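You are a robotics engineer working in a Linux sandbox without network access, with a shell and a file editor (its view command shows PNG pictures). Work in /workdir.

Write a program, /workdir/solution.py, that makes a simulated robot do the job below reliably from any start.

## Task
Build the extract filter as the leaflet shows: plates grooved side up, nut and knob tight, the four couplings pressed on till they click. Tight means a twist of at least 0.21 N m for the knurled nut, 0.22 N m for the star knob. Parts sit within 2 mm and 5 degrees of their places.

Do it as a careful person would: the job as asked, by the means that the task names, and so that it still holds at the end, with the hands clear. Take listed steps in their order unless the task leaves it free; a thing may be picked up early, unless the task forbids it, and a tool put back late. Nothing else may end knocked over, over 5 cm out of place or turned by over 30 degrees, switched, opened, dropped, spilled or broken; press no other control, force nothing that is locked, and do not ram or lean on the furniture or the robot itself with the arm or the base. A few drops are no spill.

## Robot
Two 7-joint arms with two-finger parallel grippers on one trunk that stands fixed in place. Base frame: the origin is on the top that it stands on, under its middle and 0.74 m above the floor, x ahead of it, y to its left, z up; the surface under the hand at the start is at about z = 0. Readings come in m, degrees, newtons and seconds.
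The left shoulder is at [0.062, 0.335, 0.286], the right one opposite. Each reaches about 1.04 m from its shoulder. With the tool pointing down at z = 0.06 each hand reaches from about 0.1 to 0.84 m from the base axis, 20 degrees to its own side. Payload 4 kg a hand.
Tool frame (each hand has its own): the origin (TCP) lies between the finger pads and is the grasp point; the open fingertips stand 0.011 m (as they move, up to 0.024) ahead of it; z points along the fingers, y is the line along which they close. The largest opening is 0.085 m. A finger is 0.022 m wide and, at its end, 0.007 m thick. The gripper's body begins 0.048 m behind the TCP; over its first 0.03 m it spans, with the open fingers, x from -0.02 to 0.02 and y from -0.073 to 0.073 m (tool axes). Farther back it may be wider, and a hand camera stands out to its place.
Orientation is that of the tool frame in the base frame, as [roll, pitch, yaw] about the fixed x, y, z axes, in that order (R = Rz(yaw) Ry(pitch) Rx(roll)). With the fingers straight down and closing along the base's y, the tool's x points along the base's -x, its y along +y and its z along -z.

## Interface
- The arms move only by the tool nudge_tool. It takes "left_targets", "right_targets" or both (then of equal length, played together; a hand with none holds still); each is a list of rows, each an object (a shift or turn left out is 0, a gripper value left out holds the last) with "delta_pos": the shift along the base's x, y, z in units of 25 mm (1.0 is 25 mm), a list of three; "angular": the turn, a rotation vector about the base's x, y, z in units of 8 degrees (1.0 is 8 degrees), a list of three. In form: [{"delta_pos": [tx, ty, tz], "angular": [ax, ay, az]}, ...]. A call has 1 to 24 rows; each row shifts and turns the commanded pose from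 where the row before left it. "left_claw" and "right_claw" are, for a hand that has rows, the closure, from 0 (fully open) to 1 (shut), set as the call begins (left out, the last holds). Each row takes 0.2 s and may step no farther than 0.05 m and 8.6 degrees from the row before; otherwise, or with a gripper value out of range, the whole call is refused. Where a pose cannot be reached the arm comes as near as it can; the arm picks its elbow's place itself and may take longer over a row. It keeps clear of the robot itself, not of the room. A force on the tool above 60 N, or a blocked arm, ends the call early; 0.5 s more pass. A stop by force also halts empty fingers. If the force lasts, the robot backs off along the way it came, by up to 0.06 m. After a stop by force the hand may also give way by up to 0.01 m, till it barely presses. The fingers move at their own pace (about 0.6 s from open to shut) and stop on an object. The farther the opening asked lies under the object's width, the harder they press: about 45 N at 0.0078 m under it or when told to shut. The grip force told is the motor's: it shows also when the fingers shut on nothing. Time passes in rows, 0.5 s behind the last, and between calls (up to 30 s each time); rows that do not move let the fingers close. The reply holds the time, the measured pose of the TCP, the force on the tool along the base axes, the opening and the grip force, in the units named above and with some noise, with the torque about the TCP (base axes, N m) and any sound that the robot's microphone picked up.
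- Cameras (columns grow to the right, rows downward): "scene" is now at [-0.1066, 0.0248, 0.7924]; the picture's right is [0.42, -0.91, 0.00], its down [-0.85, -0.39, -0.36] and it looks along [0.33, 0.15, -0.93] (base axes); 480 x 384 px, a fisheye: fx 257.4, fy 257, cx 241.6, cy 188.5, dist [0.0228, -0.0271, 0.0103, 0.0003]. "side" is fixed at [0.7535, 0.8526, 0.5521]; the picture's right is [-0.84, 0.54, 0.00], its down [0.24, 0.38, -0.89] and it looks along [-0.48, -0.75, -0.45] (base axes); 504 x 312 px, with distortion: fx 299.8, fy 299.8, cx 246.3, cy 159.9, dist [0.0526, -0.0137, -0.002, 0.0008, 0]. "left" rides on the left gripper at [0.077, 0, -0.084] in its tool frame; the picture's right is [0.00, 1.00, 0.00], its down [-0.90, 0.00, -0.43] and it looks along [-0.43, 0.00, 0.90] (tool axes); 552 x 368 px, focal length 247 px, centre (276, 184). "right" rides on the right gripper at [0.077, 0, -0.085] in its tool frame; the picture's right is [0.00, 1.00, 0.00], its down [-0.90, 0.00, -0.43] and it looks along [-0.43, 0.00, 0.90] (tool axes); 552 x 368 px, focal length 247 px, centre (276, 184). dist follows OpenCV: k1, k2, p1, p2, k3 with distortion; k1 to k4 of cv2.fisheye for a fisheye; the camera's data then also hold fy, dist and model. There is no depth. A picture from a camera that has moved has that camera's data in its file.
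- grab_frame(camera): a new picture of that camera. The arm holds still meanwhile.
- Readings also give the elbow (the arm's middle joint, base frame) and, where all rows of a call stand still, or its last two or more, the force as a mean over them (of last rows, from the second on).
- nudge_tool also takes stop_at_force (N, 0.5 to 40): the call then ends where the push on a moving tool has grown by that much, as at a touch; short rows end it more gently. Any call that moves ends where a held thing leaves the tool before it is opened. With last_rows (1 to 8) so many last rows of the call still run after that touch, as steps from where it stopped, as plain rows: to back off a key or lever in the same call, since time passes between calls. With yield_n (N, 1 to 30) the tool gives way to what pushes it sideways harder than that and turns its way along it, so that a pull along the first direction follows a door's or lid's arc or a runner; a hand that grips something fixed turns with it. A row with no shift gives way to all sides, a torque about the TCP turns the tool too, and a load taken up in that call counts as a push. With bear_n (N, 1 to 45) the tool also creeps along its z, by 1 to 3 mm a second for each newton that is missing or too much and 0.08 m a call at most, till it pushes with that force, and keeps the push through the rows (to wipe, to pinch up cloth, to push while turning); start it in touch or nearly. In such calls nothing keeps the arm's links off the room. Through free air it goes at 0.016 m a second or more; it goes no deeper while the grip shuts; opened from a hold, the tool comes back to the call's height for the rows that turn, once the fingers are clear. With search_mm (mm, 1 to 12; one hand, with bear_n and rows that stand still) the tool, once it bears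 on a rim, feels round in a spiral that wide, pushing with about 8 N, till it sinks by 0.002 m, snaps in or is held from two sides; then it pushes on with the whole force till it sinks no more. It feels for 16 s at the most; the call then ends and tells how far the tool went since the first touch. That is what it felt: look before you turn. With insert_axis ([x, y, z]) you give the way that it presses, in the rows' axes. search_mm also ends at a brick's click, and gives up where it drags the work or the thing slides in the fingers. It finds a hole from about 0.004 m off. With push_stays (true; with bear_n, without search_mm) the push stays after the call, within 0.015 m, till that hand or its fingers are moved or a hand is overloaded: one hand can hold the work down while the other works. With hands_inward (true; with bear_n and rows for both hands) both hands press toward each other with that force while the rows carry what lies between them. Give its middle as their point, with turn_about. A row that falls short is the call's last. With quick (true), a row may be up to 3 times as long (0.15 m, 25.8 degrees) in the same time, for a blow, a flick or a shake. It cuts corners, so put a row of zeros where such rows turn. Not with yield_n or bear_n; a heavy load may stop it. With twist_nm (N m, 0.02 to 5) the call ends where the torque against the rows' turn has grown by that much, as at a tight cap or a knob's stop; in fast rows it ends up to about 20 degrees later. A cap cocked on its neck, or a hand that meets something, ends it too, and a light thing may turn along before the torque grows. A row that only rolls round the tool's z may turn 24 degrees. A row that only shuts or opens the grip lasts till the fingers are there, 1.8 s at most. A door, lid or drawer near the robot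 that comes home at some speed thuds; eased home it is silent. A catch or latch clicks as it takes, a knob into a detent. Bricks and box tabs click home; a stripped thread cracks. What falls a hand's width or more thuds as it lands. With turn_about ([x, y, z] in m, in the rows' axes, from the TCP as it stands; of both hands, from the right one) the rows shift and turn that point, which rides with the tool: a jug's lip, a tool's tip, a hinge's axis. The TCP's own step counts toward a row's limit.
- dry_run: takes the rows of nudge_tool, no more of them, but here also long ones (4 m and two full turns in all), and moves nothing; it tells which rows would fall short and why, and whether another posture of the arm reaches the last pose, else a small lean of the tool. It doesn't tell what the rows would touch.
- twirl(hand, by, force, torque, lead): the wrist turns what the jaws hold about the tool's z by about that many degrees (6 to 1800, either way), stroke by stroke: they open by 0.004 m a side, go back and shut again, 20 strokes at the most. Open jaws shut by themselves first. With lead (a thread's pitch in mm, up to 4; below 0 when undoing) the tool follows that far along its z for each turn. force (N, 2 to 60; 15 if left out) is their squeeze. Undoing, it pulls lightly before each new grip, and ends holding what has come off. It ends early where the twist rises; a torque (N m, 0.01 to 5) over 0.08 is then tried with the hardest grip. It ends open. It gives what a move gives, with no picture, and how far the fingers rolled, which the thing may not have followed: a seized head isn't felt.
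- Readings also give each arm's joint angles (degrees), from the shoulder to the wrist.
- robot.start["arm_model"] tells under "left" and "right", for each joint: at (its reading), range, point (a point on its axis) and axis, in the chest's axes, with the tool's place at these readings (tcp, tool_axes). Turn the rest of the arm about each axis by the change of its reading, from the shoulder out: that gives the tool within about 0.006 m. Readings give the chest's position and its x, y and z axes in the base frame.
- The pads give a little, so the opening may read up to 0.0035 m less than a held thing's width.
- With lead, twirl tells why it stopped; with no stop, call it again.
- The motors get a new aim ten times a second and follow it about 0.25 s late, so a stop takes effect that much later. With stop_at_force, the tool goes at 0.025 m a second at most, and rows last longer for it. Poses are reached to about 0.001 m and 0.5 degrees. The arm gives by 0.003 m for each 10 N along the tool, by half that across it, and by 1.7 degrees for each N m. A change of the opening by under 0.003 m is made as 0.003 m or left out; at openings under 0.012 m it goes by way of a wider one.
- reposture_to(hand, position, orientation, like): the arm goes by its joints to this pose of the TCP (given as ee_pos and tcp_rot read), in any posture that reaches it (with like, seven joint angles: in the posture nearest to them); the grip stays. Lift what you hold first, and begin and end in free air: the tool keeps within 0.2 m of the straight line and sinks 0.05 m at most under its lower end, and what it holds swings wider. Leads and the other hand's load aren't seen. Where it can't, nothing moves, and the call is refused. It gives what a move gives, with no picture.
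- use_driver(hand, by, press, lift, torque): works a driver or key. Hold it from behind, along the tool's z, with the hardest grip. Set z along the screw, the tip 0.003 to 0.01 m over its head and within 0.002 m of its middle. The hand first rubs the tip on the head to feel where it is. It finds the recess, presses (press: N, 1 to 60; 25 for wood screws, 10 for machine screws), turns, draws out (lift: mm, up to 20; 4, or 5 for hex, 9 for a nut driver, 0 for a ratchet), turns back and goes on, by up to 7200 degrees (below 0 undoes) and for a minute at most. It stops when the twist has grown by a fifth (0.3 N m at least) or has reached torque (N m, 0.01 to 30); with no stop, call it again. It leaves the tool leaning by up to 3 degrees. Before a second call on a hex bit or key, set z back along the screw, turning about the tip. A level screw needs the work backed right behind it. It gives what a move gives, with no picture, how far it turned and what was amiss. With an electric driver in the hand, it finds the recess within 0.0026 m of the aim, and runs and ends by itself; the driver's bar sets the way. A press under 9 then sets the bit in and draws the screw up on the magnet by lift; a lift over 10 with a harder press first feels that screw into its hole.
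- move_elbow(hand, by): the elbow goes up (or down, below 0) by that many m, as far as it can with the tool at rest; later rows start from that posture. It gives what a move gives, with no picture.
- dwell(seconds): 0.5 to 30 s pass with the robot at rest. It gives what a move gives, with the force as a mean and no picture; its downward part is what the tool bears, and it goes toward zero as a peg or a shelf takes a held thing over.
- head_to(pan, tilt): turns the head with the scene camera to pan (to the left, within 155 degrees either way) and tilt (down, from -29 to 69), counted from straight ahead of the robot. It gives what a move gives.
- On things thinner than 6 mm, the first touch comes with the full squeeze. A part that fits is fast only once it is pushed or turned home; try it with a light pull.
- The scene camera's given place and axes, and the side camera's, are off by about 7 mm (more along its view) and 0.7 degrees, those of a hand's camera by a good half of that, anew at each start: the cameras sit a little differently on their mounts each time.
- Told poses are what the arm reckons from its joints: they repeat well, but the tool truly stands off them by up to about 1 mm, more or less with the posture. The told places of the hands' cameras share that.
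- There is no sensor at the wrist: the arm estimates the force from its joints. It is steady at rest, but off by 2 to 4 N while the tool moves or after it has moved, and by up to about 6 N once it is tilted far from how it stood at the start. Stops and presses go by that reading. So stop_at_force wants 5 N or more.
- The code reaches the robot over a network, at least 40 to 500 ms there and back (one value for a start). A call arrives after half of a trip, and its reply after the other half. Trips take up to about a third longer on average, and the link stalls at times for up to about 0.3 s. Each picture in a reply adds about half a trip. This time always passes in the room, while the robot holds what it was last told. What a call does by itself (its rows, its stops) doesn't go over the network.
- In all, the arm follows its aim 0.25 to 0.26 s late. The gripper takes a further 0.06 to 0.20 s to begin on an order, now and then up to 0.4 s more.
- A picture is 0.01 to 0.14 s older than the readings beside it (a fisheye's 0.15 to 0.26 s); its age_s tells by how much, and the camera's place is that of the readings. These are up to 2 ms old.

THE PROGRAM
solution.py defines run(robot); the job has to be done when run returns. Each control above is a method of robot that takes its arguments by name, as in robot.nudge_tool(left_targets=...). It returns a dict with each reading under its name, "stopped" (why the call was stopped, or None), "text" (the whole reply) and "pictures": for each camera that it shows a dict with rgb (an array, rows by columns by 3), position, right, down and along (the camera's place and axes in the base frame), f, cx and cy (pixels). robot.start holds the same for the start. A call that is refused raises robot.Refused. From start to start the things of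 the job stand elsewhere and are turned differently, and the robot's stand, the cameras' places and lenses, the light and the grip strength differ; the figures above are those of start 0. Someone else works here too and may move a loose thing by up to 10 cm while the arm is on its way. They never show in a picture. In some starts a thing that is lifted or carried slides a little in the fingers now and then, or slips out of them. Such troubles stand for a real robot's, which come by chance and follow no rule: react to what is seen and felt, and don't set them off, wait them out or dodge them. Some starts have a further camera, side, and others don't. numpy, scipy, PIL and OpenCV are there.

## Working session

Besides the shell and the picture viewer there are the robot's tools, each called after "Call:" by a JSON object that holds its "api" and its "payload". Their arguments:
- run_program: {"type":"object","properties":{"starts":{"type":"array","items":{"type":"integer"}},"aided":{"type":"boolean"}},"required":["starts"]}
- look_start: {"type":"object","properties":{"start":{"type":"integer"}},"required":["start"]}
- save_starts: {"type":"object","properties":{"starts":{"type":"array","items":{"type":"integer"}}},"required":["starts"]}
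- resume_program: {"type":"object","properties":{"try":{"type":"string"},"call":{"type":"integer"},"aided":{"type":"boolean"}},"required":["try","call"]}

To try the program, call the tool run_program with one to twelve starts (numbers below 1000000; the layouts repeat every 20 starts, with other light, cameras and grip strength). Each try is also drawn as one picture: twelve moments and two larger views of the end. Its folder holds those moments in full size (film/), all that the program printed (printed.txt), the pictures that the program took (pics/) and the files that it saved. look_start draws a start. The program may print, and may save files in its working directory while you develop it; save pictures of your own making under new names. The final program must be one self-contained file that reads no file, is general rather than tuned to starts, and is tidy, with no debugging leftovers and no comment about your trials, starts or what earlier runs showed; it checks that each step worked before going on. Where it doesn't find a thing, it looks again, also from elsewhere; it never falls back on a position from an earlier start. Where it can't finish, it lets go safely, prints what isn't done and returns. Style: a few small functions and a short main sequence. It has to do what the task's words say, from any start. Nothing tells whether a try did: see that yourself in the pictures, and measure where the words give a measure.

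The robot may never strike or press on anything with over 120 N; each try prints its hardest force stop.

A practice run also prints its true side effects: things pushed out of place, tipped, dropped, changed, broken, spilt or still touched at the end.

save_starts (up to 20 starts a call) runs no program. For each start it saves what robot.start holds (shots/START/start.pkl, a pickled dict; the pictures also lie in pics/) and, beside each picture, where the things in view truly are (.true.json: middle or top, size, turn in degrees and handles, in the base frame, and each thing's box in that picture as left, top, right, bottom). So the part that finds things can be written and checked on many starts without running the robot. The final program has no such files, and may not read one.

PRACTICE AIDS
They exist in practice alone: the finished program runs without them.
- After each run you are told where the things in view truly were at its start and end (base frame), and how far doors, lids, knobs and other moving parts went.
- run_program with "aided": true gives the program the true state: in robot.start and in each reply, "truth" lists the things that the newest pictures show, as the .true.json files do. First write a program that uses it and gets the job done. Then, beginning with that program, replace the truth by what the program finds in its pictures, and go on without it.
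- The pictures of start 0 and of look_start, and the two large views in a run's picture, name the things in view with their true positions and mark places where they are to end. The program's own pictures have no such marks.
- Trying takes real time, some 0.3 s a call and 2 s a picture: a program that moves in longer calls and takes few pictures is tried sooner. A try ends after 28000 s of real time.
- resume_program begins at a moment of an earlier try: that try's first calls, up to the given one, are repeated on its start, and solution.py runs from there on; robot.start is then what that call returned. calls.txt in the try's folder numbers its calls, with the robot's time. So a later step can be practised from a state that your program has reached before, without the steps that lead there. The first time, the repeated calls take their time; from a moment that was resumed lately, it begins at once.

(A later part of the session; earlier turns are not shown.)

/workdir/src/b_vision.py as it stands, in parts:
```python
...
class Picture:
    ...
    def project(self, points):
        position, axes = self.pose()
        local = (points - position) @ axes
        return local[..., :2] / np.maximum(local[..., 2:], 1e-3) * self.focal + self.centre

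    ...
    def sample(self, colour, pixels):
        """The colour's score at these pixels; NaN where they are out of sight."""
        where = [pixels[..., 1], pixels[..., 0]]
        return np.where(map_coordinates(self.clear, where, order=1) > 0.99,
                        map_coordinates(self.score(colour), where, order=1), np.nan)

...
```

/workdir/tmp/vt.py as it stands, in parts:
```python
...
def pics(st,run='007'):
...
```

```bash
cd /workdir; cat old/a_motion.py; cat dev/plan0.py; cat dev/common.py; cat tmp/vt.py
```

```text
import itertools
from dataclasses import dataclass

import cv2
import numpy as np
from scipy.ndimage import map_coordinates
from scipy.optimize import least_squares
from scipy.spatial.transform import Rotation

UP = np.array([0.0, 0.0, 1.0])
UPPER_ARM, FOREARM, WRIST = 0.4208, 0.3144, 0.3095
JOINT_LIMITS = np.array([175, 126, 175, 145, 175, 117, 175])
CRUISE = 0.28


class Setback(Exception):
    """A step did not work."""


def turn(axes, angles):
    return Rotation.from_euler(axes, angles, degrees=True).as_matrix()


def facing(yaw, tilt):
    """Tool axes of a hand that points down; tilt > 0 leans it to the yaw's side, camera uppermost."""
    return turn("ZY", [yaw, tilt + 180])


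def angle_between(a, b):
    return np.degrees(Rotation.from_matrix(a @ b.T).magnitude())


class Hand:
    """One arm with its gripper and camera."""

    def __init__(self, robot, side):
        self.robot, self.side = robot, side
        self.mirror = 1 if side == "left" else -1
        self.shoulder = np.array([0.06, 0.33 * self.mirror, 0.286])
        self.signs = np.array([-self.mirror, 1, self.mirror, 1, self.mirror, 1, self.mirror])
        self.mount = np.zeros(6)
        self.read(robot.start)
        self.aim, self.aim_axes = self.position, self.axes

    def read(self, reply):
        self.reply = reply
        self.position = np.array(reply[self.side + "_ee_pos"])
        self.axes = turn("xyz", reply[self.side + "_tcp_rot"])
        self.joints = np.array(reply[self.side + "_joint angles"])
        self.opening = reply[self.side + "_opening"]
        self.force = np.array(reply[self.side + "_contact_force"])

    def forward(self, joints):
        """Tool position and axes at these joint angles."""
        a = joints * self.signs
        upper = turn("ZY", a[:2])
        fore = upper @ turn("ZY", a[2:4])
        axes = fore @ turn("ZYZ", a[4:] + [0, 0, 180])
        return self.shoulder + UPPER_ARM * upper[:, 2] + FOREARM * fore[:, 2] + WRIST * axes[:, 2], axes

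    def posture(self, position, axes):
        """Joint angles with the elbow straight up, and the degrees that they have to spare."""
        x, y, z = position - WRIST * axes[:, 2] - self.shoulder
        bend = (x * x + y * y + z * z - UPPER_ARM**2 - FOREARM**2) / (2 * UPPER_ARM * FOREARM)
        elbow = np.arccos(np.clip(bend, -1, 1))
        lean = np.arctan2(np.hypot(x, y), z) - np.arctan2(FOREARM * np.sin(elbow), UPPER_ARM + FOREARM * bend)
        swing, lean, elbow = np.degrees([np.arctan2(y, x), lean, elbow])
        w = turn("ZY", [swing, lean + elbow]).T @ axes
        wrist = np.degrees([np.arctan2(w[1, 2], w[0, 2]), np.arccos(w[2, 2]), np.arctan2(-w[2, 1], w[2, 0])])
        joints = np.array([swing, lean, 0, elbow, *wrist]) * self.signs
        spare = (JOINT_LIMITS - abs(joints)) * [0.5, 1, 1, 2, 0.3, 1, 0.5]
        return joints, min(*spare, elbow - 20, wrist[1] - 12)

    def rows(self, poses, step=0.045):
        """Rows that lead from the present aim through these poses."""
        rows, position, axes = [], self.aim, self.aim_axes
        for next_position, next_axes in poses:
            shift = next_position - position
            spin = Rotation.from_matrix(next_axes @ axes.T).as_rotvec(degrees=True)
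            count = int(max(np.linalg.norm(shift) / step, np.linalg.norm(spin) / 8.4)) + 1
            rows += [{"delta_pos": list(shift / count / 0.025), "angular": list(spin / count / 8)}] * count
            position, axes = next_position, next_axes
        return rows

    def play(self, rows, **options):
        """Runs rows; tells whether they ran to their end."""
        for first in range(0, len(rows), 24):
            self.read(self.robot.nudge_tool(**{self.side + "_targets": rows[first:first + 24]}, **options))
            if self.reply["stopped"]:
                return False
        return True

    def follow(self, poses, step=0.045, **options):
        """Moves through these poses; tells whether the tool got to the last."""
        free = self.play(self.rows(poses, step), **options)
        self.aim, self.aim_axes = poses[-1]
        arrived = free and np.linalg.norm(self.position - self.aim) < 0.004
        if not arrived or angle_between(self.axes, self.aim_axes) > 2:
            self.aim, self.aim_axes = self.position, self.axes
            return False
        return True

    def move(self, position, axes=None, **options):
        return self.follow([(np.array(position), self.aim_axes if axes is None else axes)], **options)

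    def reaches(self, position, axes):
        answer = self.robot.dry_run(**{self.side + "_targets": self.rows([(position, axes)], step=0.025)[:24]})
        return self.side + " hand would fall short" not in answer

    def travel(self, position, axes):
        """Rises, swings over to this pose and takes the planned posture there; tells whether it got there."""
        if self.aim[2] < CRUISE - 0.01:
            self.move([*self.aim[:2], CRUISE])
        goal = self.posture(position, axes)[0]
        count = int(abs(goal - self.joints).max() / 7) + 2
        shares = np.linspace(0, 1, count)[:, None]
        arc, attitudes = map(np.array, zip(*map(self.forward, self.joints + shares * (goal - self.joints))))
        arc += (1 - shares) * (self.aim - arc[0]) + shares * (position - arc[-1])
        arc[:, 2] = np.linspace(self.aim[2], position[2], count)
        arrived = self.follow(list(zip(arc[1:], attitudes[1:])))
        if arrived and abs(goal - self.joints).max() < 25:
            return True
        try:
            orientation = Rotation.from_matrix(axes).as_euler("xyz", degrees=True)
            self.read(self.robot.reposture_to(hand=self.side, position=list(position),
                                              orientation=list(orientation), like=list(goal)))
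        except self.robot.Refused:
            return arrived
        self.aim, self.aim_axes = position, axes
        return self.move(position)

def tip_reach(opening):
    """How far the fingertips stand ahead of the TCP."""
    return np.sqrt(0.057**2 - (opening / 2 - 0.0055)**2) - 0.0324


def hand_spheres(opening):
    """Spheres (x, y, z, radius in the tool frame) that cover the gripper, its camera and the wrist."""
    y, z = opening / 2, tip_reach(opening)
    half = [(0.007, y + 0.004, z - 0.004, 0.0045), (-0.007, y + 0.004, z - 0.004, 0.0045),
            (0.005, y + 0.007, z - 0.015, 0.008), (-0.005, y + 0.007, z - 0.015, 0.008),
            (0, y + 0.006, z - 0.031, 0.012), (0, y + 0.014, z - 0.054, 0.018), (0, y / 2 + 0.036, -0.055, 0.016),
            (0, y / 4 + 0.048, -0.08, 0.015), (0, 0.015, -0.068, 0.022), (-0.042, 0.008, -0.098, 0.018),
            (-0.042, 0.008, -0.112, 0.016), (0.053, 0.028, -0.157, 0.021)]
    middle = [(0.082, 0, -0.097, 0.02), (0.055, 0, -0.108, 0.012), (0.053, 0, -0.157, 0.021), (0, 0, -0.11, 0.04),
              (0, 0, -0.15, 0.042), (0, 0, -0.19, 0.046), (0, 0, -0.23, 0.048), (0, 0, -0.27, 0.052), (0, 0, -WRIST, 0.06)]
    return np.array(half + [(a, -b, c, r) for a, b, c, r in half] + middle)


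def clearance(posts, points, radii):
    """Least distance between spheres and upright cylinders (x, y, radius, top)."""
    posts = np.array(posts)
    beside = np.linalg.norm(points[:, None, :2] - posts[:, :2], axis=2) - posts[:, 2]
    above = points[:, None, 2] - posts[:, 3]
    distance = np.where((beside > 0) & (above > 0), np.hypot(beside, above), np.maximum(beside, above))
    return (distance - radii[:, None]).min()


def rate(hand, posts, position, axes, opening):
    s = hand_spheres(opening)
    return clearance(posts, position + s[:, :3] @ axes.T, s[:, 3]), hand.posture(position, axes)[1]


def grip_pose(point, yaw, tilt, width):
    """TCP pose that puts the lowest corner of the fingertips at this point."""
    axes = facing(yaw, tilt)
    corner = np.array([-0.011 * np.clip(tilt / 15, -1, 1), 0, tip_reach(width)])
    return np.array(point) - axes @ corner, axes
np.set_printoptions(suppress=True, linewidth=200, precision=4)
ROD=np.array([0.2899,0.1100])
FIXED=[(0,0,.05,1),(.06,.33,.05,.36),(.06,-.33,.05,.36),(.532,-.192,.037,.135),(.2893,.1102,.006,.179),(.289,.03,.06,.03),(.289,.19,.06,.03)]
def say(h,tag):
    r=h.reply; print(tag,round(r['time_s'],1),h.position,h.force,r[h.side+'_torque'],h.opening,r[h.side+'_finger_force'],str(r['stopped'])[:20])
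def claw(h,w,rows=1):
    h.play([{'delta_pos':[0,0,0]}]*rows,**{h.side+'_claw':float(np.clip(1-w/.085,0,1))})
def best(h,p,tilt,w,posts,extra=(0,)):
    c=[]
    for yaw in range(-180,180,10):
        rs=[rate(h,posts,*grip_pose(np.array(p)+[0,0,e],yaw,tilt,w),w+.012) for e in extra]
        c.append((min(min(a*2000,b) for a,b in rs),yaw))
    return max(c)
def park(h): h.travel(np.array([.36,.52*h.mirror,.38]),facing(90*h.mirror,12))
def disc(robot,H,p,z0,stack,squeeze,last):
    h=H[0] if p[1]>0 else H[1]
    if h is not last: park(last)
    s,yaw=best(h,[*p,z0],50,.058,FIXED,(0,.12))
    pos,ax=grip_pose([*p,z0],yaw,50,.058)
    a=h.travel(np.r_[pos[:2],CRUISE],ax); claw(h,.074)
    b=h.move(pos+.012*UP)
    c=h.move(pos,stop_at_force=6)
    claw(h,.058-squeeze)
    h.move(pos+.06*UP); print(h.side,round(s),yaw,a,b,c,h.opening,h.reply[h.side+'_finger_force'],end=' ')
    s,yaw=best(h,[*ROD,stack+.002],50,.058,FIXED[:4],(0,.16))
    pos,ax=grip_pose([*ROD,.19],yaw,50,.058)
    h.travel(np.r_[pos[:2],CRUISE],ax); h.move(pos)
    ok=h.move(pos+(stack+.003-.19)*UP,stop_at_force=8); say(h,'put')
    if not ok:
        robot.grab_frame(camera=h.side)
        h.play([{'delta_pos':[0,0,0]}]*2,bear_n=8,search_mm=3,insert_axis=[0,0,-1]); say(h,'search')
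        h.aim,h.aim_axes=h.position,h.axes
        ok=h.move(np.r_[h.aim[:2],pos[2]+stack+.003-.19],stop_at_force=8); say(h,'put2')
        if not ok: raise SystemExit
    robot.grab_frame(camera=h.side)
    claw(h,.072)
    return h
def snd(h): print([l[:330] for l in h.reply['text'].split('\n') if not l.startswith(('left_','right_','time_s','chest','head'))])
Z=[{'delta_pos':[0,0,0]}]
def shot(robot,h): robot.grab_frame(camera=h.side)
def pick(robot,h,p,w,tilt=0,posts=FIXED,yaw=None):
    if yaw is None: s,yaw=best(h,p,tilt,w,posts,(0,.12))
    pos,ax=grip_pose(p,yaw,tilt,w)
    h.travel(np.r_[pos[:2],max(CRUISE,pos[2]+.06)],ax); claw(h,w+.02); h.move(pos+.06*UP); shot(robot,h)
    h.move(pos+.01*UP); h.move(pos,stop_at_force=6); claw(h,w-.012); say(h,'grip'); shot(robot,h)
import sys,glob,time; sys.path.insert(0,'.')
from geo import load
exec(open('src/a_head.py').read()); exec(open('src/b_vision.py').read())
np.set_printoptions(suppress=True,precision=3,linewidth=200)
class H:
    def __init__(s): s.mount=np.zeros(6); s.opening=.085
G=np.array([[x,y,0] for x in np.arange(0,.45,.01) for y in np.arange(-.4,.5,.01)])
def pics(st,run='007'):
    out=[]
    for side in ('left','right'):
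        h=H(); P=[Picture(load(f),h) for f in sorted(glob.glob('runs/%s_start%d/pics/*%s.png'%(run,st,side))) if '000_' not in f]
        px=[]
        for p in P:
            q=p.project(G).round().astype(int); q=q[(q[:,0]>=0)&(q[:,0]<552)&(q[:,1]>=0)&(q[:,1]<208)]; px.append(p.rgb[q[:,1],q[:,0]])
        h.table_colour=np.median(np.vstack(px),0); out+=P
    return out
COL={'table':(60,80,110),'brass':(0,255,255),'green':(0,200,0),'orange':(0,140,255),'red':(0,0,255),'tray':(160,110,0),'blue':(255,0,0),'grey':(150,150,150),'pale':(255,255,255),'dark':(90,0,90)}
def classes(p):
    im=np.zeros_like(p.rgb)
    for k,c in COL.items(): im[p.score(k)>0]=c
    return im
def draw(p,parts,im=None):
    im=p.rgb[:,:,::-1].copy() if im is None else im
    for q in parts:
        o=p.outline(q); cv2.polylines(im,[(o*16).astype('i4')],True,(255,0,255),1,cv2.LINE_AA,4)
        cv2.putText(im,'%s %d'%(q.kind.name.split()[-1][:4],q.match*100),tuple(o[0].astype(int)),0,.35,(0,255,255))
        if q.kind.lies: cv2.line(im,*[tuple(x) for x in p.project(q.foot+np.outer([.024,.06],q.axis)).astype(int)],(0,255,0))
    return im
if __name__=='__main__':
    rows=[]
    for st in map(int,sys.argv[1:]):
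        P=pics(st); r=[]
        for p in (P[1],P[2],P[4],P[5]):
            t=time.time()
            parts=[q for k in set(KIT)|{SEAL} for q in spot(p,k,PEG_SEAT if k is PAD else 0) if k is SEAL or stands_free(p,q)]
            print(round(time.time()-t,2),end=' ')
            r.append(np.vstack([draw(p,parts)[:300],classes(p)[:300]]))
        rows.append(np.hstack(r))
    cv2.imwrite('tmp/a.png',np.vstack(rows))
```

```bash
cd /workdir; cat tmp/truth.txt | cut -c1-900 | head -60; cat geo.py; cat tmp/m1.py; cat dev/survey.py
```

```text
-- 0 ['scene', 'right', 'left', 'side'] [0.3553, 0.1201, 0.4012] [0.3328, -0.1756, 0.4631] [24.9, 68.8] [-0.0001, -0.0002, 0.2859]
   filter bell [0.532, -0.192, 0.068] [0.074, 0.074, 0.135] 133.0 0 {}
   filter pad [0.21, 0.31, 0.019] [0.058, 0.058, 0.004] -95.0 0 {}
   filter pad [0.218, 0.398, 0.019] [0.058, 0.058, 0.004] -95.0 0 {}
   filter pad [0.226, 0.486, 0.019] [0.058, 0.058, 0.004] -95.0 0 {}
   filter pad [0.293, 0.347, 0.019] [0.058, 0.058, 0.004] -95.0 0 {}
   filter pad [0.302, 0.434, 0.019] [0.058, 0.058, 0.004] -95.0 0 {}
   inlet plate [0.018, -0.226, 0.005] [0.058, 0.058, 0.01] 73.0 0 {}
   inlet plate [0.127, 0.208, 0.005] [0.058, 0.058, 0.01] 64.0 0 {}
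   inlet tail [0.411, 0.437, 0.011] [0.022, 0.022, 0.048] -135.0 90 {}
   knurled nut [0.167, 0.062, 0.007] [0.032, 0.03, 0.014] 64.0 0 {}
   outlet plate [0.112, -0.044, 0.005] [0.058, 0.058, 0.01] -75.0 0 {}
   outlet plate [0.262, -0.102, 0.005] [0.058, 0.058, 0.01] 9.0 0 {}
   outlet plate [0.409, -0.135, 0.005] [0.058, 0.058, 0.01] 78.0 0 {}
   pressure disc [0.266, -0.245, 0.005] [0.058, 0.058, 0.01] 150.0 0 {}
   sealing washer [0.461, -0.298, 0.004] [0.022, 0.021, 0.008] -111.0 0 {}
   star knob [0.394, -0.389, 0.013] [0.035, 0.04, 0.025] -110.0 0 {}
-- 1 ['scene', 'right', 'left', 'side'] [0.3759, -0.0074, 0.4643] [0.2805, -0.2508, 0.4556] [14.6, 68.8] [-0.0001, -0.0, 0.2859]
   filter bell [0.378, -0.203, 0.068] [0.074, 0.074, 0.135] -64.0 0 {}
   filter pad [0.178, 0.371, 0.019] [0.058, 0.058, 0.004] -74.0 0 {}
   filter pad [0.201, 0.286, 0.019] [0.058, 0.058, 0.004] -74.0 0 {}
   filter pad [0.225, 0.201, 0.019] [0.058, 0.058, 0.004] -74.0 0 {}
   filter pad [0.266, 0.35, 0.019] [0.058, 0.058, 0.004] -74.0 0 {}
   filter pad [0.29, 0.265, 0.019] [0.058, 0.058, 0.004] -74.0 0 {}
   inlet plate [0.201, -0.156, 0.005] [0.058, 0.058, 0.01] 92.0 0 {}
   inlet plate [0.392, 0.06, 0.005] [0.058, 0.058, 0.01] -126.0 0 {}
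   inlet tail [0.532, 0.452, 0.011] [0.022, 0.022, 0.048] -49.0 90 {}
   knurled nut [0.156, -0.034, 0.007] [0.032, 0.03, 0.014] -18.0 0 {}
   outlet plate [0.045, -0.197, 0.005] [0.058, 0.058, 0.01] 16.0 0 {}
   outlet plate [0.242, -0.354, 0.005] [0.058, 0.058, 0.01] 63.0 0 {}
   outlet plate [0.486, -0.375, 0.005] [0.058, 0.058, 0.01] 66.0 0 {}
   pressure disc [0.351, -0.372, 0.005] [0.058, 0.058, 0.01] -15.0 0 {}
   sealing washer [0.334, -0.282, 0.004] [0.022, 0.021, 0.008] -111.0 0 {}
   star knob [0.406, -0.05, 0.013] [0.035, 0.04, 0.025] 179.0 0 {}
-- 2 ['scene', 'right', 'left', 'side'] [0.46, 0.011, 0.3666] [0.3322, -0.3182, 0.4287] [-11.3, 56.2] [0.0001, 0.0, 0.2859]
   filter bell [0.388, -0.003, 0.068] [0.074, 0.074, 0.135] -46.0 0 {}
   inlet plate [0.195, -0.028, 0.005] [0.058, 0.058, 0.01] 115.0 0 {}
   inlet plate [0.252, -0.172, 0.005] [0.058, 0.058, 0.01] 70.0 0 {}
   inlet tail [0.554, 0.218, 0.011] [0.022, 0.022, 0.048] -142.0 90 {}
   knurled nut [0.288, -0.245, 0.007] [0.032, 0.03, 0.014] -8.0 0 {}
   outlet plate [0.071, -0.097, 0.005] [0.058, 0.058, 0.01] -175.0 0 {}
   outlet plate [0.181, -0.347, 0.005] [0.058, 0.058, 0.01] -48.0 0 {}
   outlet plate [0.372, -0.152, 0.005] [0.058, 0.058, 0.01] 148.0 0 {}
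   pressure disc [0.386, -0.378, 0.005] [0.058, 0.058, 0.01] -23.0 0 {}
   sealing washer [0.215, -0.262, 0.004] [0.022, 0.021, 0.008] -171.0 0 {}
   star knob [0.468, -0.47, 0.013] [0.035, 0.04, 0.025] 107.0 0 {}
-- 3 ['scene', 'right', 'left', 'side'] [0.2934, 0.2358, 0.452] [0.4559, -0.0613, 0.3992] [8.1, 61.2] [-0.0001, -0.0001, 0.2858]
   filter bell [0.333, -0.313, 0.068] [0.074, 0.074, 0.135] 92.0 0 {}
   inlet plate [0.009, -0.094, 0.005] [0.058, 0.058, 0.01] -82.0 0 {}
   inlet plate [0.118, 0.078, 0.005] [0.058, 0.058, 0.01] -163.0 0 {}
   inlet tail [0.016, 0.447, 0.011] [0.022, 0.022, 0.048] -51.0 90 {}
   knurled nut [0.343, 0.118, 0.007] [0.032, 0.03, 0.014] 2.0 0 {}
   outlet plate [0.121, 0.217, 0.005] [0.058, 0.058, 0.01] -8.0 0 {}
   outlet plate [0.19, -0.318, 0.005] [0.058, 0.058, 0.01] 42.0 0 {}
   outlet plate [0.376, -0.004, 0.005] [0.058, 0.058, 0.01] 70.0 0 {}
   pressure disc [0.273, -0.216, 0.005] [0.058, 0.058, 0.01] -128.0 0 {}
   sealing washer [0.301, -0.059, 0.004] [0.022, 0.021, 0.008] 64.0 0 {}
   star knob [0.227, -0.084, 0.013] [0.035, 0.04, 0.025] 34.0 0 {}
-- 4 ['scene', 'right', 'left', 'side'] [0.3278, 0.1847, 0.4623] [0.365, -0.0914, 0.3949] [10.7, 64.1] [-0.0, -0.0001, 0.2859]
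   filter bell [0.574, -0.292, 0.068] [0.074, 0.074, 0.135] 62.0 0 {}
import numpy as np, cv2, json, pickle
def rays(c, uv):
    uv=np.atleast_2d(np.array(uv,float))
    K=np.array([[c['f'],0,c['cx']],[0,c.get('fy',c['f']),c['cy']],[0,0,1]])
    if c.get('model')=='fisheye': n=cv2.fisheye.undistortPoints(uv[:,None],K,np.array(c['dist']))[:,0]
    elif 'dist' in c: n=cv2.undistortPoints(uv[:,None],K,np.array(c['dist'],float))[:,0]
    else: n=(uv-[c['cx'],c['cy']])/c['f']
    d=n[:,:1]*np.array(c['right'])+n[:,1:]*np.array(c['down'])+np.array(c['along'])
    return d/np.linalg.norm(d,axis=1)[:,None]
def plane(c,uv,z):
    d=rays(c,uv); p=np.array(c['position']); return p+d*((z-p[2])/d[:,2])[:,None]
def proj(c,P):
    P=np.atleast_2d(P)-np.array(c['position']); Q=np.stack([P@np.array(c[k]) for k in('right','down','along')],1)
    K=np.array([[c['f'],0,c['cx']],[0,c.get('fy',c['f']),c['cy']],[0,0,1]])
    if c.get('model')=='fisheye': return cv2.fisheye.projectPoints(Q[:,None],np.zeros(3),np.zeros(3),K,np.array(c['dist']))[0][:,0]
    if 'dist' in c: return cv2.projectPoints(Q,np.zeros(3),np.zeros(3),K,np.array(c['dist'],float))[0][:,0]
    return Q[:,:2]/Q[:,2:]*c['f']+[c['cx'],c['cy']]
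def tri(*obs):
    A=np.zeros((3,3));b=np.zeros(3)
    for c,uv in obs:
        d=rays(c,uv)[0]; M=np.eye(3)-np.outer(d,d); A+=M; b+=M@np.array(c['position'])
    return np.linalg.solve(A,b)
def load(p):
    c=json.load(open(p[:-4]+'.json')); c['rgb']=cv2.imread(p)[:,:,::-1].copy(); return c
import sys,glob; sys.path.insert(0,'.')
from geo import *
s=.0025
xs=np.arange(.85,-.25,-s); ys=np.arange(.85,-.85,-s)
Y,X=np.meshgrid(ys,xs); P=np.stack([X,Y,0*X],-1).reshape(-1,3)
out=[]
for st in range(10):
    fs=sorted(glob.glob('runs/007_start%d/pics/*.png'%st))
    fs=[f for f in fs if '000_' not in f]
    best=np.full(len(P),9.); im=np.zeros((len(P),3),'u1')
    for f in fs:
        c=load(f); q=proj(c,P); d=(P-c['position'])@c['along']
        ok=(d>0.1)&(q[:,0]>0)&(q[:,0]<551)&(q[:,1]>0)&(q[:,1]<345)&((q[:,1]<220)|(abs(q[:,0]-276)<75))
        k=np.hypot(*(P-c['position'])[:,:2].T); ok&=k<best
        best[ok]=k[ok]; qi=q[ok].round().astype(int); im[ok]=c['rgb'][qi[:,1],qi[:,0],::-1]
    im=im.reshape(*X.shape,3).copy()
    for y in np.arange(-.8,.81,.2): u=int((.85-y)/s); im[::4,u]=(0,255,255); cv2.putText(im,'%.1f'%y,(u,10),0,.35,(0,0,255))
    for x in np.arange(-.2,.81,.2): v=int((.85-x)/s); im[v,::4]=(0,255,255); cv2.putText(im,'%.1f'%x,(0,v),0,.35,(0,0,255))
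    out.append(im)
cv2.imwrite('tmp/a.png',np.vstack([np.hstack(out[i:i+3]) for i in (0,3,6)]))
np.set_printoptions(suppress=True, linewidth=200, precision=3)
def run(robot):
    L, R = Hand(robot,'left'), Hand(robot,'right')
    def tr(h,p,ax):
        t=h.reply['time_s']; ok=h.travel(np.array(p),ax); print(h.side,p,ok,h.joints,h.posture(np.array(p),ax)[0].round(),round(h.reply['time_s']-t,1))
    for h in (R,L):
        m=h.mirror
        tr(h,[0.36,0.52*m,0.38],facing(90*m,12))
    for h in (L,R):
        m=h.mirror
        for x,y in ((0.36,0.52),(0.30,0.12),(0.38,0.32)):
            tr(h,[x,y*m,0.38],facing(90*m,12))
            robot.grab_frame(camera=h.side)
        tr(h,[0.36,0.52*m,0.38],facing(90*m,12))
```

View /workdir/start0/pics/000_scene.png

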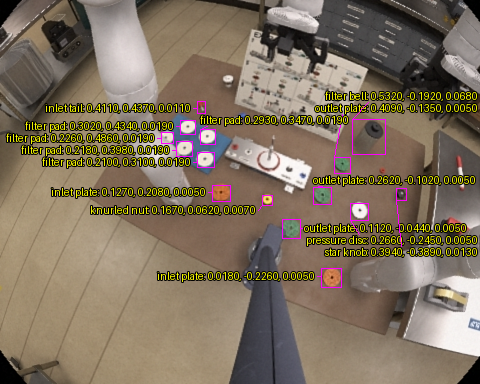

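View /workdir/tmp/a.png

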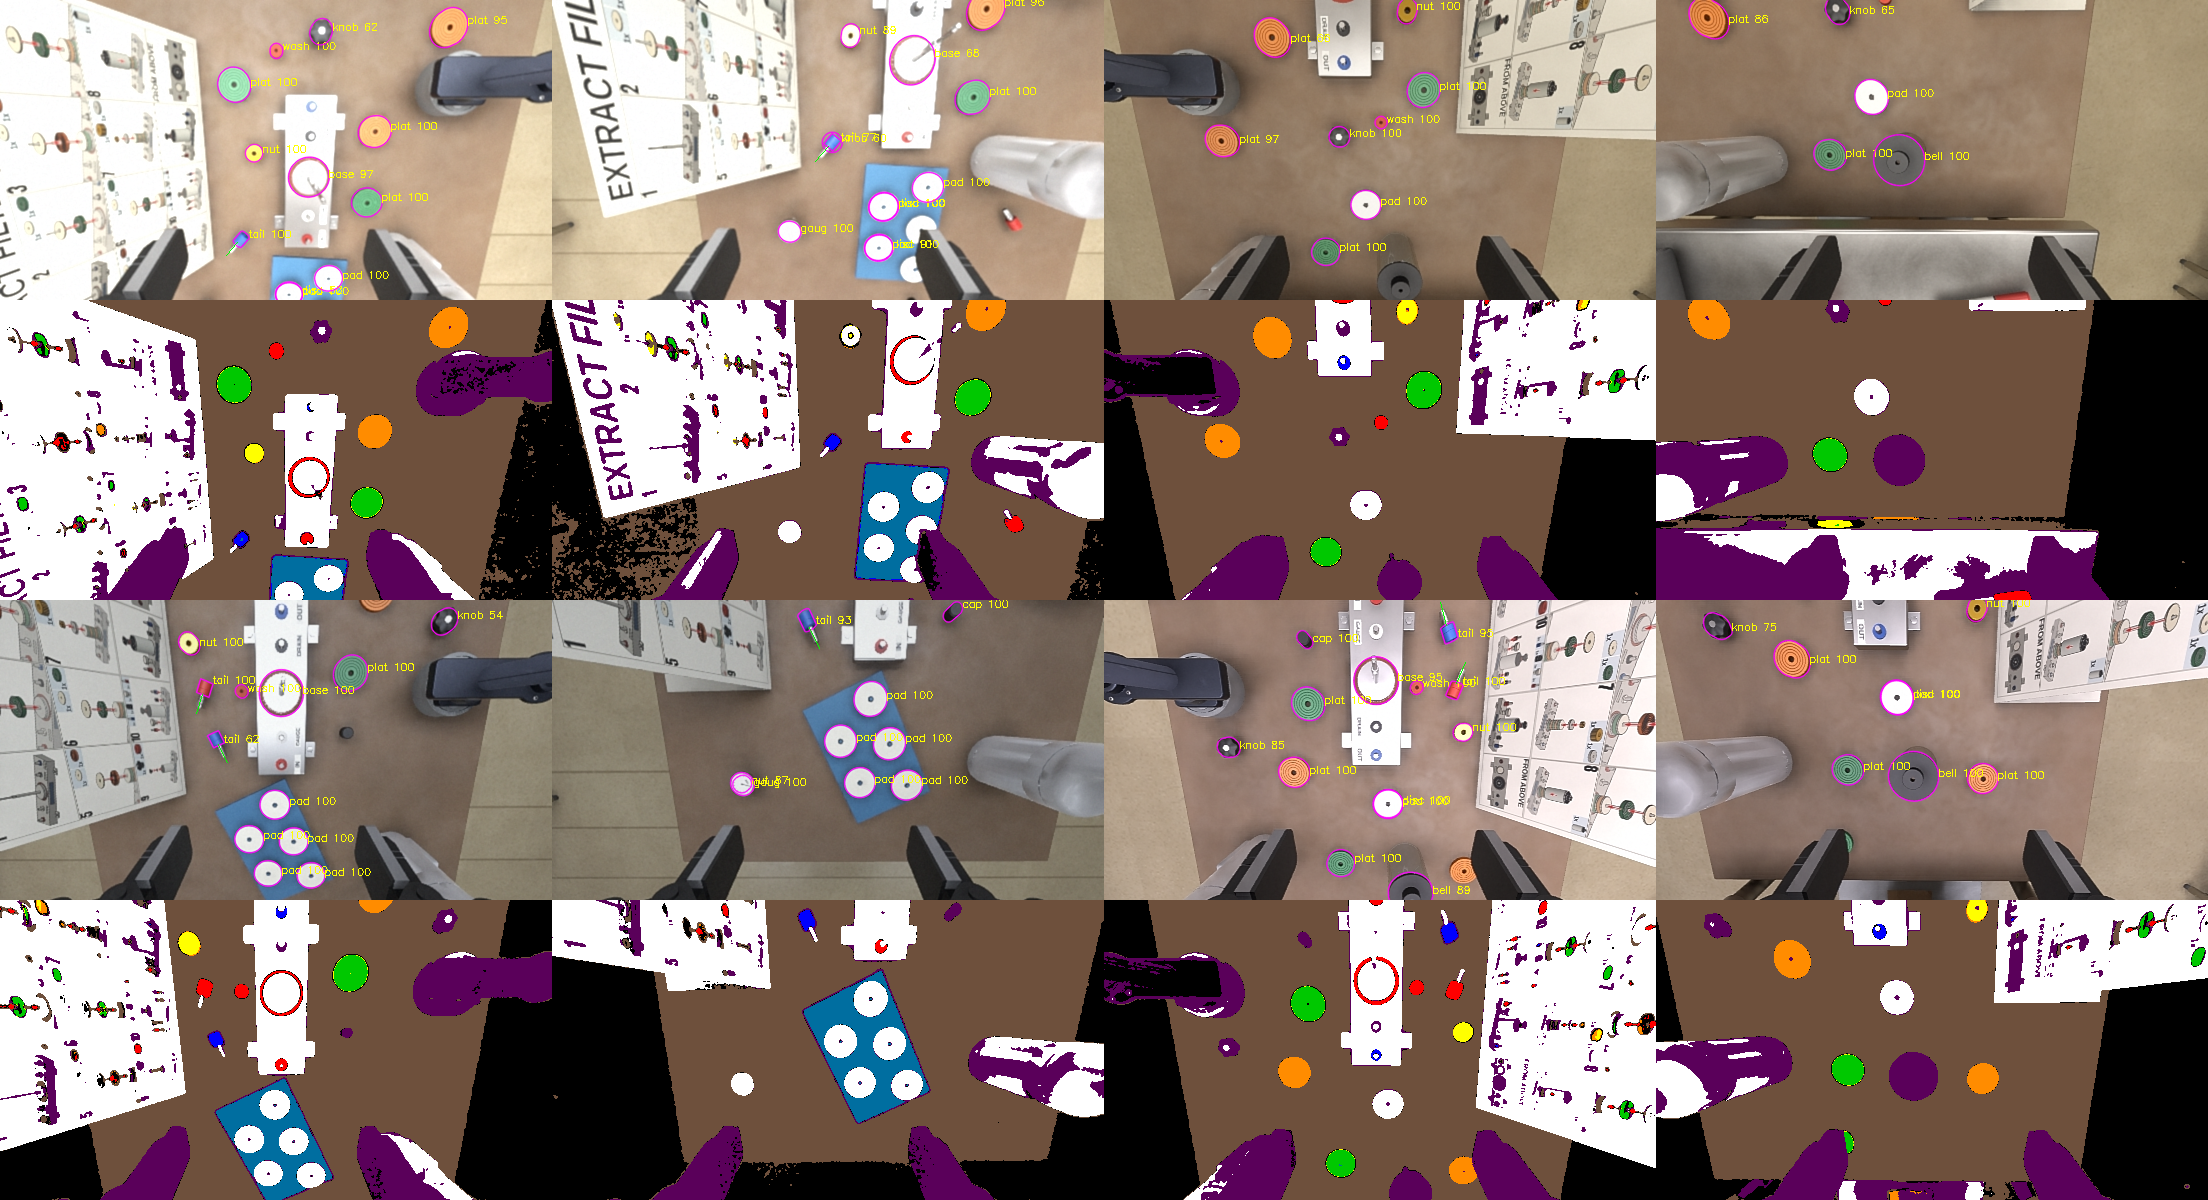

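```bash
cd /workdir; for d in 008 010 012 014 015 016 017 018; do echo $d $(ls runs/${d}_start0/pics/*.png | xargs -n1 basename | tr '\n' ' '); done; cat mont.py; tail -5 runs/014_start0/calls.txt; ls -la --time-style=full-iso runs/014_start0 runs/013_start0 | head -30
```

```text
008 000_left.png 000_right.png 000_scene.png 000_side.png 008_right.png 011_right.png 014_right.png 016_right.png 025_right.png 027_right.png 030_right.png 032_right.png 034_right.png 037_right.png 039_right.png 041_right.png 053_left.png 056_left.png 058_left.png 060_left.png 068_left.png 070_left.png 072_left.png 075_left.png 077_left.png 079_left.png 081_left.png 084_left.png
010 000_left.png 000_right.png 000_scene.png 000_side.png 023_left.png 027_left.png 050_right.png 073_right.png 077_right.png 093_right.png 097_right.png 118_left.png 135_right.png 139_right.png 158_left.png 176_right.png 198_left.png 216_right.png 234_left.png 238_left.png
012 217_left.png 221_right.png 228_left.png 229_right.png
014 267_left.png 269_left.png 272_left.png 275_left.png 278_left.png
015 280_left.png
016 281_left.png 283_left.png 291_right.png 295_right.png 297_right.png 299_right.png 301_right.png 302_left.png 304_right.png 305_left.png 309_right.png 314_right.png 318_right.png 322_right.png 325_right.png 326_left.png
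017 319_right.png 325_right.png 329_right.png 333_right.png 336_right.png 337_left.png 340_right.png 346_right.png 350_right.png 354_right.png 356_right.png 357_left.png 359_right.png 362_right.png 365_right.png 368_right.png 370_right.png
018 379_left.png 382_left.png 384_left.png 386_left.png 393_left.png 395_left.png 398_left.png 401_left.png 409_left.png 413_left.png 418_left.png 420_left.png 422_left.png 425_left.png
import sys,cv2,numpy as np
# usage: mont.py out cols scale rot files...
out,cols,sc,rot=sys.argv[1],int(sys.argv[2]),float(sys.argv[3]),int(sys.argv[4])
ims=[]
for f in sys.argv[5:]:
    a=cv2.imread(f)
    if rot: a=a[::-1,::-1]
    a=cv2.resize(a,None,fx=sc,fy=sc,interpolation=cv2.INTER_CUBIC)
    cv2.putText(a,f.split('/')[-1][:-4],(4,16),0,0.55,(0,255,255),1,cv2.LINE_AA)
    ims.append(a)
H=max(i.shape[0] for i in ims);W=max(i.shape[1] for i in ims)
ims=[np.pad(i,((0,H-i.shape[0]),(0,W-i.shape[1]),(0,0))) for i in ims]
while len(ims)%cols: ims.append(ims[0]*0)
cv2.imwrite(out,np.vstack([np.hstack(ims[i:i+cols]) for i in range(0,len(ims),cols)]))
227 564.8 s grab_frame
228 625.5 s twirl
229 625.6 s grab_frame
230 705.0 s twirl
231 705.1 s grab_frame
runs/013_start0:
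total 1084
drwxr-xr-x  4 agent agent    4096 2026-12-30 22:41:35.720825226 +0000 .
drwxr-xr-x 28 agent agent    4096 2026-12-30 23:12:08.380892208 +0000 ..
-rw-r--r--  1 agent agent    5011 1970-01-01 00:00:00.000000000 +0000 calls.txt
drwxr-xr-x  2 agent agent    4096 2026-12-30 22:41:35.712825225 +0000 film
-rw-r--r--  1 agent agent 1067906 1970-01-01 00:00:00.000000000 +0000 film.png
drwxr-xr-x  2 agent agent    4096 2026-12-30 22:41:03.627209909 +0000 pics
-rw-r--r--  1 agent agent     758 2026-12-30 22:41:03.014228425 +0000 printed.txt
-rw-r--r--  1 agent agent   10910 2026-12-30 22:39:20.640748697 +0000 solution.py

runs/014_start0:
total 1136
drwxr-xr-x  4 agent agent    4096 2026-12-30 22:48:31.996840440 +0000 .
drwxr-xr-x 28 agent agent    4096 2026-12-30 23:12:08.380892208 +0000 ..
-rw-r--r--  1 agent agent    5180 1970-01-01 00:00:00.000000000 +0000 calls.txt
drwxr-xr-x  2 agent agent    4096 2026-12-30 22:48:31.988840440 +0000 film
-rw-r--r--  1 agent agent 1120495 1970-01-01 00:00:00.000000000 +0000 film.png
drwxr-xr-x  2 agent agent    4096 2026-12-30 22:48:14.090101291 +0000 pics
-rw-r--r--  1 agent agent    1201 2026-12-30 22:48:14.096839786 +0000 printed.txt
-rw-r--r--  1 agent agent   10448 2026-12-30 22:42:12.841215423 +0000 solution.py
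```

```bash
cd /workdir; python3 mont.py tmp/a.png 4 0.9 0 runs/008_start0/pics/{011,014,016,025,027,030,032}_right.png runs/008_start0/pics/{056,058,068,070,072}_left.png runs/014_start0/pics/{269,272}_left.png runs/017_start0/pics/{333,340}_right.png runs/018_start0/pics/{384,386,393,395}_left.png
```

```text
(no output)
```

View /workdir/tmp/a.png

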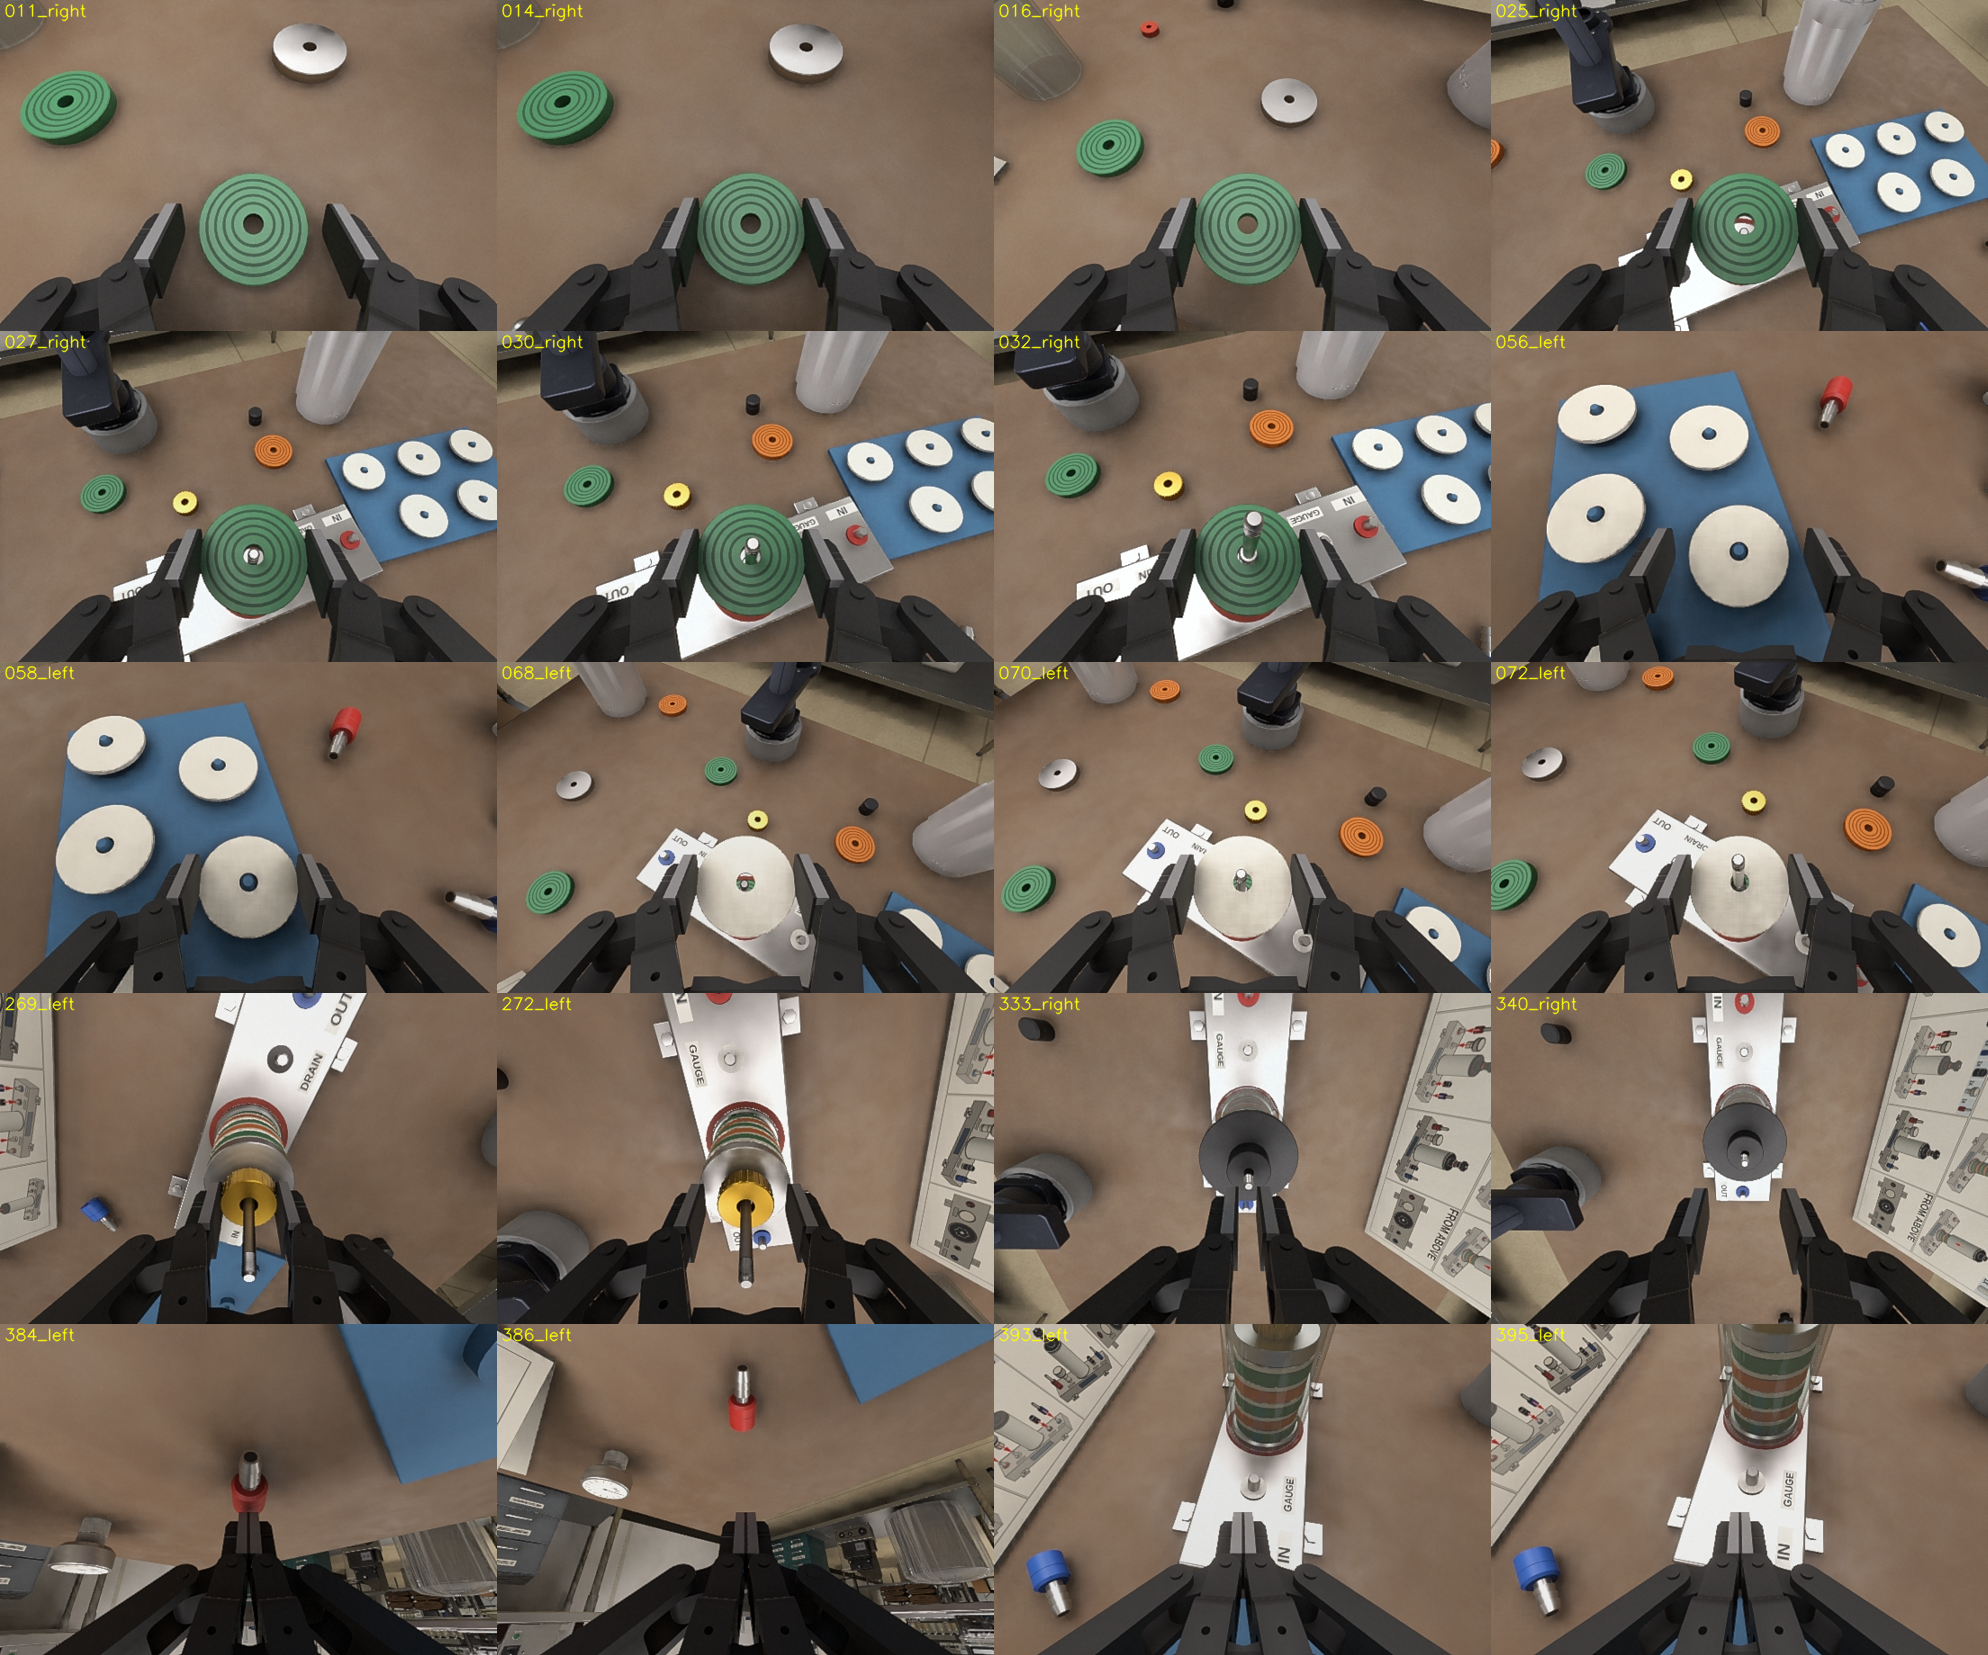

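```bash
cd /workdir; cat > tmp/m2.py <<'E'
import sys; sys.path.insert(0,'tmp')
from vt import *
xs=np.arange(.85,-.25,-.005); ys=np.arange(.85,-.85,-.005)
GY,GX=np.meshgrid(ys,xs); P=np.stack([GX,GY,0*GX],-1)
out=[]
for st in range(10):
    S=np.array([p.sample('table',p.project(P)) for p in pics(st)])
    seen=np.isfinite(S).any(0); t=(np.nan_to_num(S,nan=-1)>0).any(0)
    im=np.zeros((*t.shape,3),'u1'); im[seen]=(90,0,0); im[t]=(120,160,200)
    im=cv2.resize(im,None,fx=1.4,fy=1.4,interpolation=cv2.INTER_NEAREST)
    for y in np.arange(-.8,.81,.2): u=int((.85-y)/.005*1.4); im[::4,u]=(0,255,255); cv2.putText(im,'%.1f'%y,(u,10),0,.35,(0,0,255))
    for x in np.arange(-.2,.81,.2): v=int((.85-x)/.005*1.4); im[v,::4]=(0,255,255); cv2.putText(im,'%.1f'%x,(0,v),0,.35,(0,0,255))
    out.append(im)
out+=[out[0]*0]*2
cv2.imwrite('tmp/a.png',np.vstack([np.hstack(out[i:i+4]) for i in (0,4,8)]))
E
python3 tmp/m2.py
```

```text
(no output)
```

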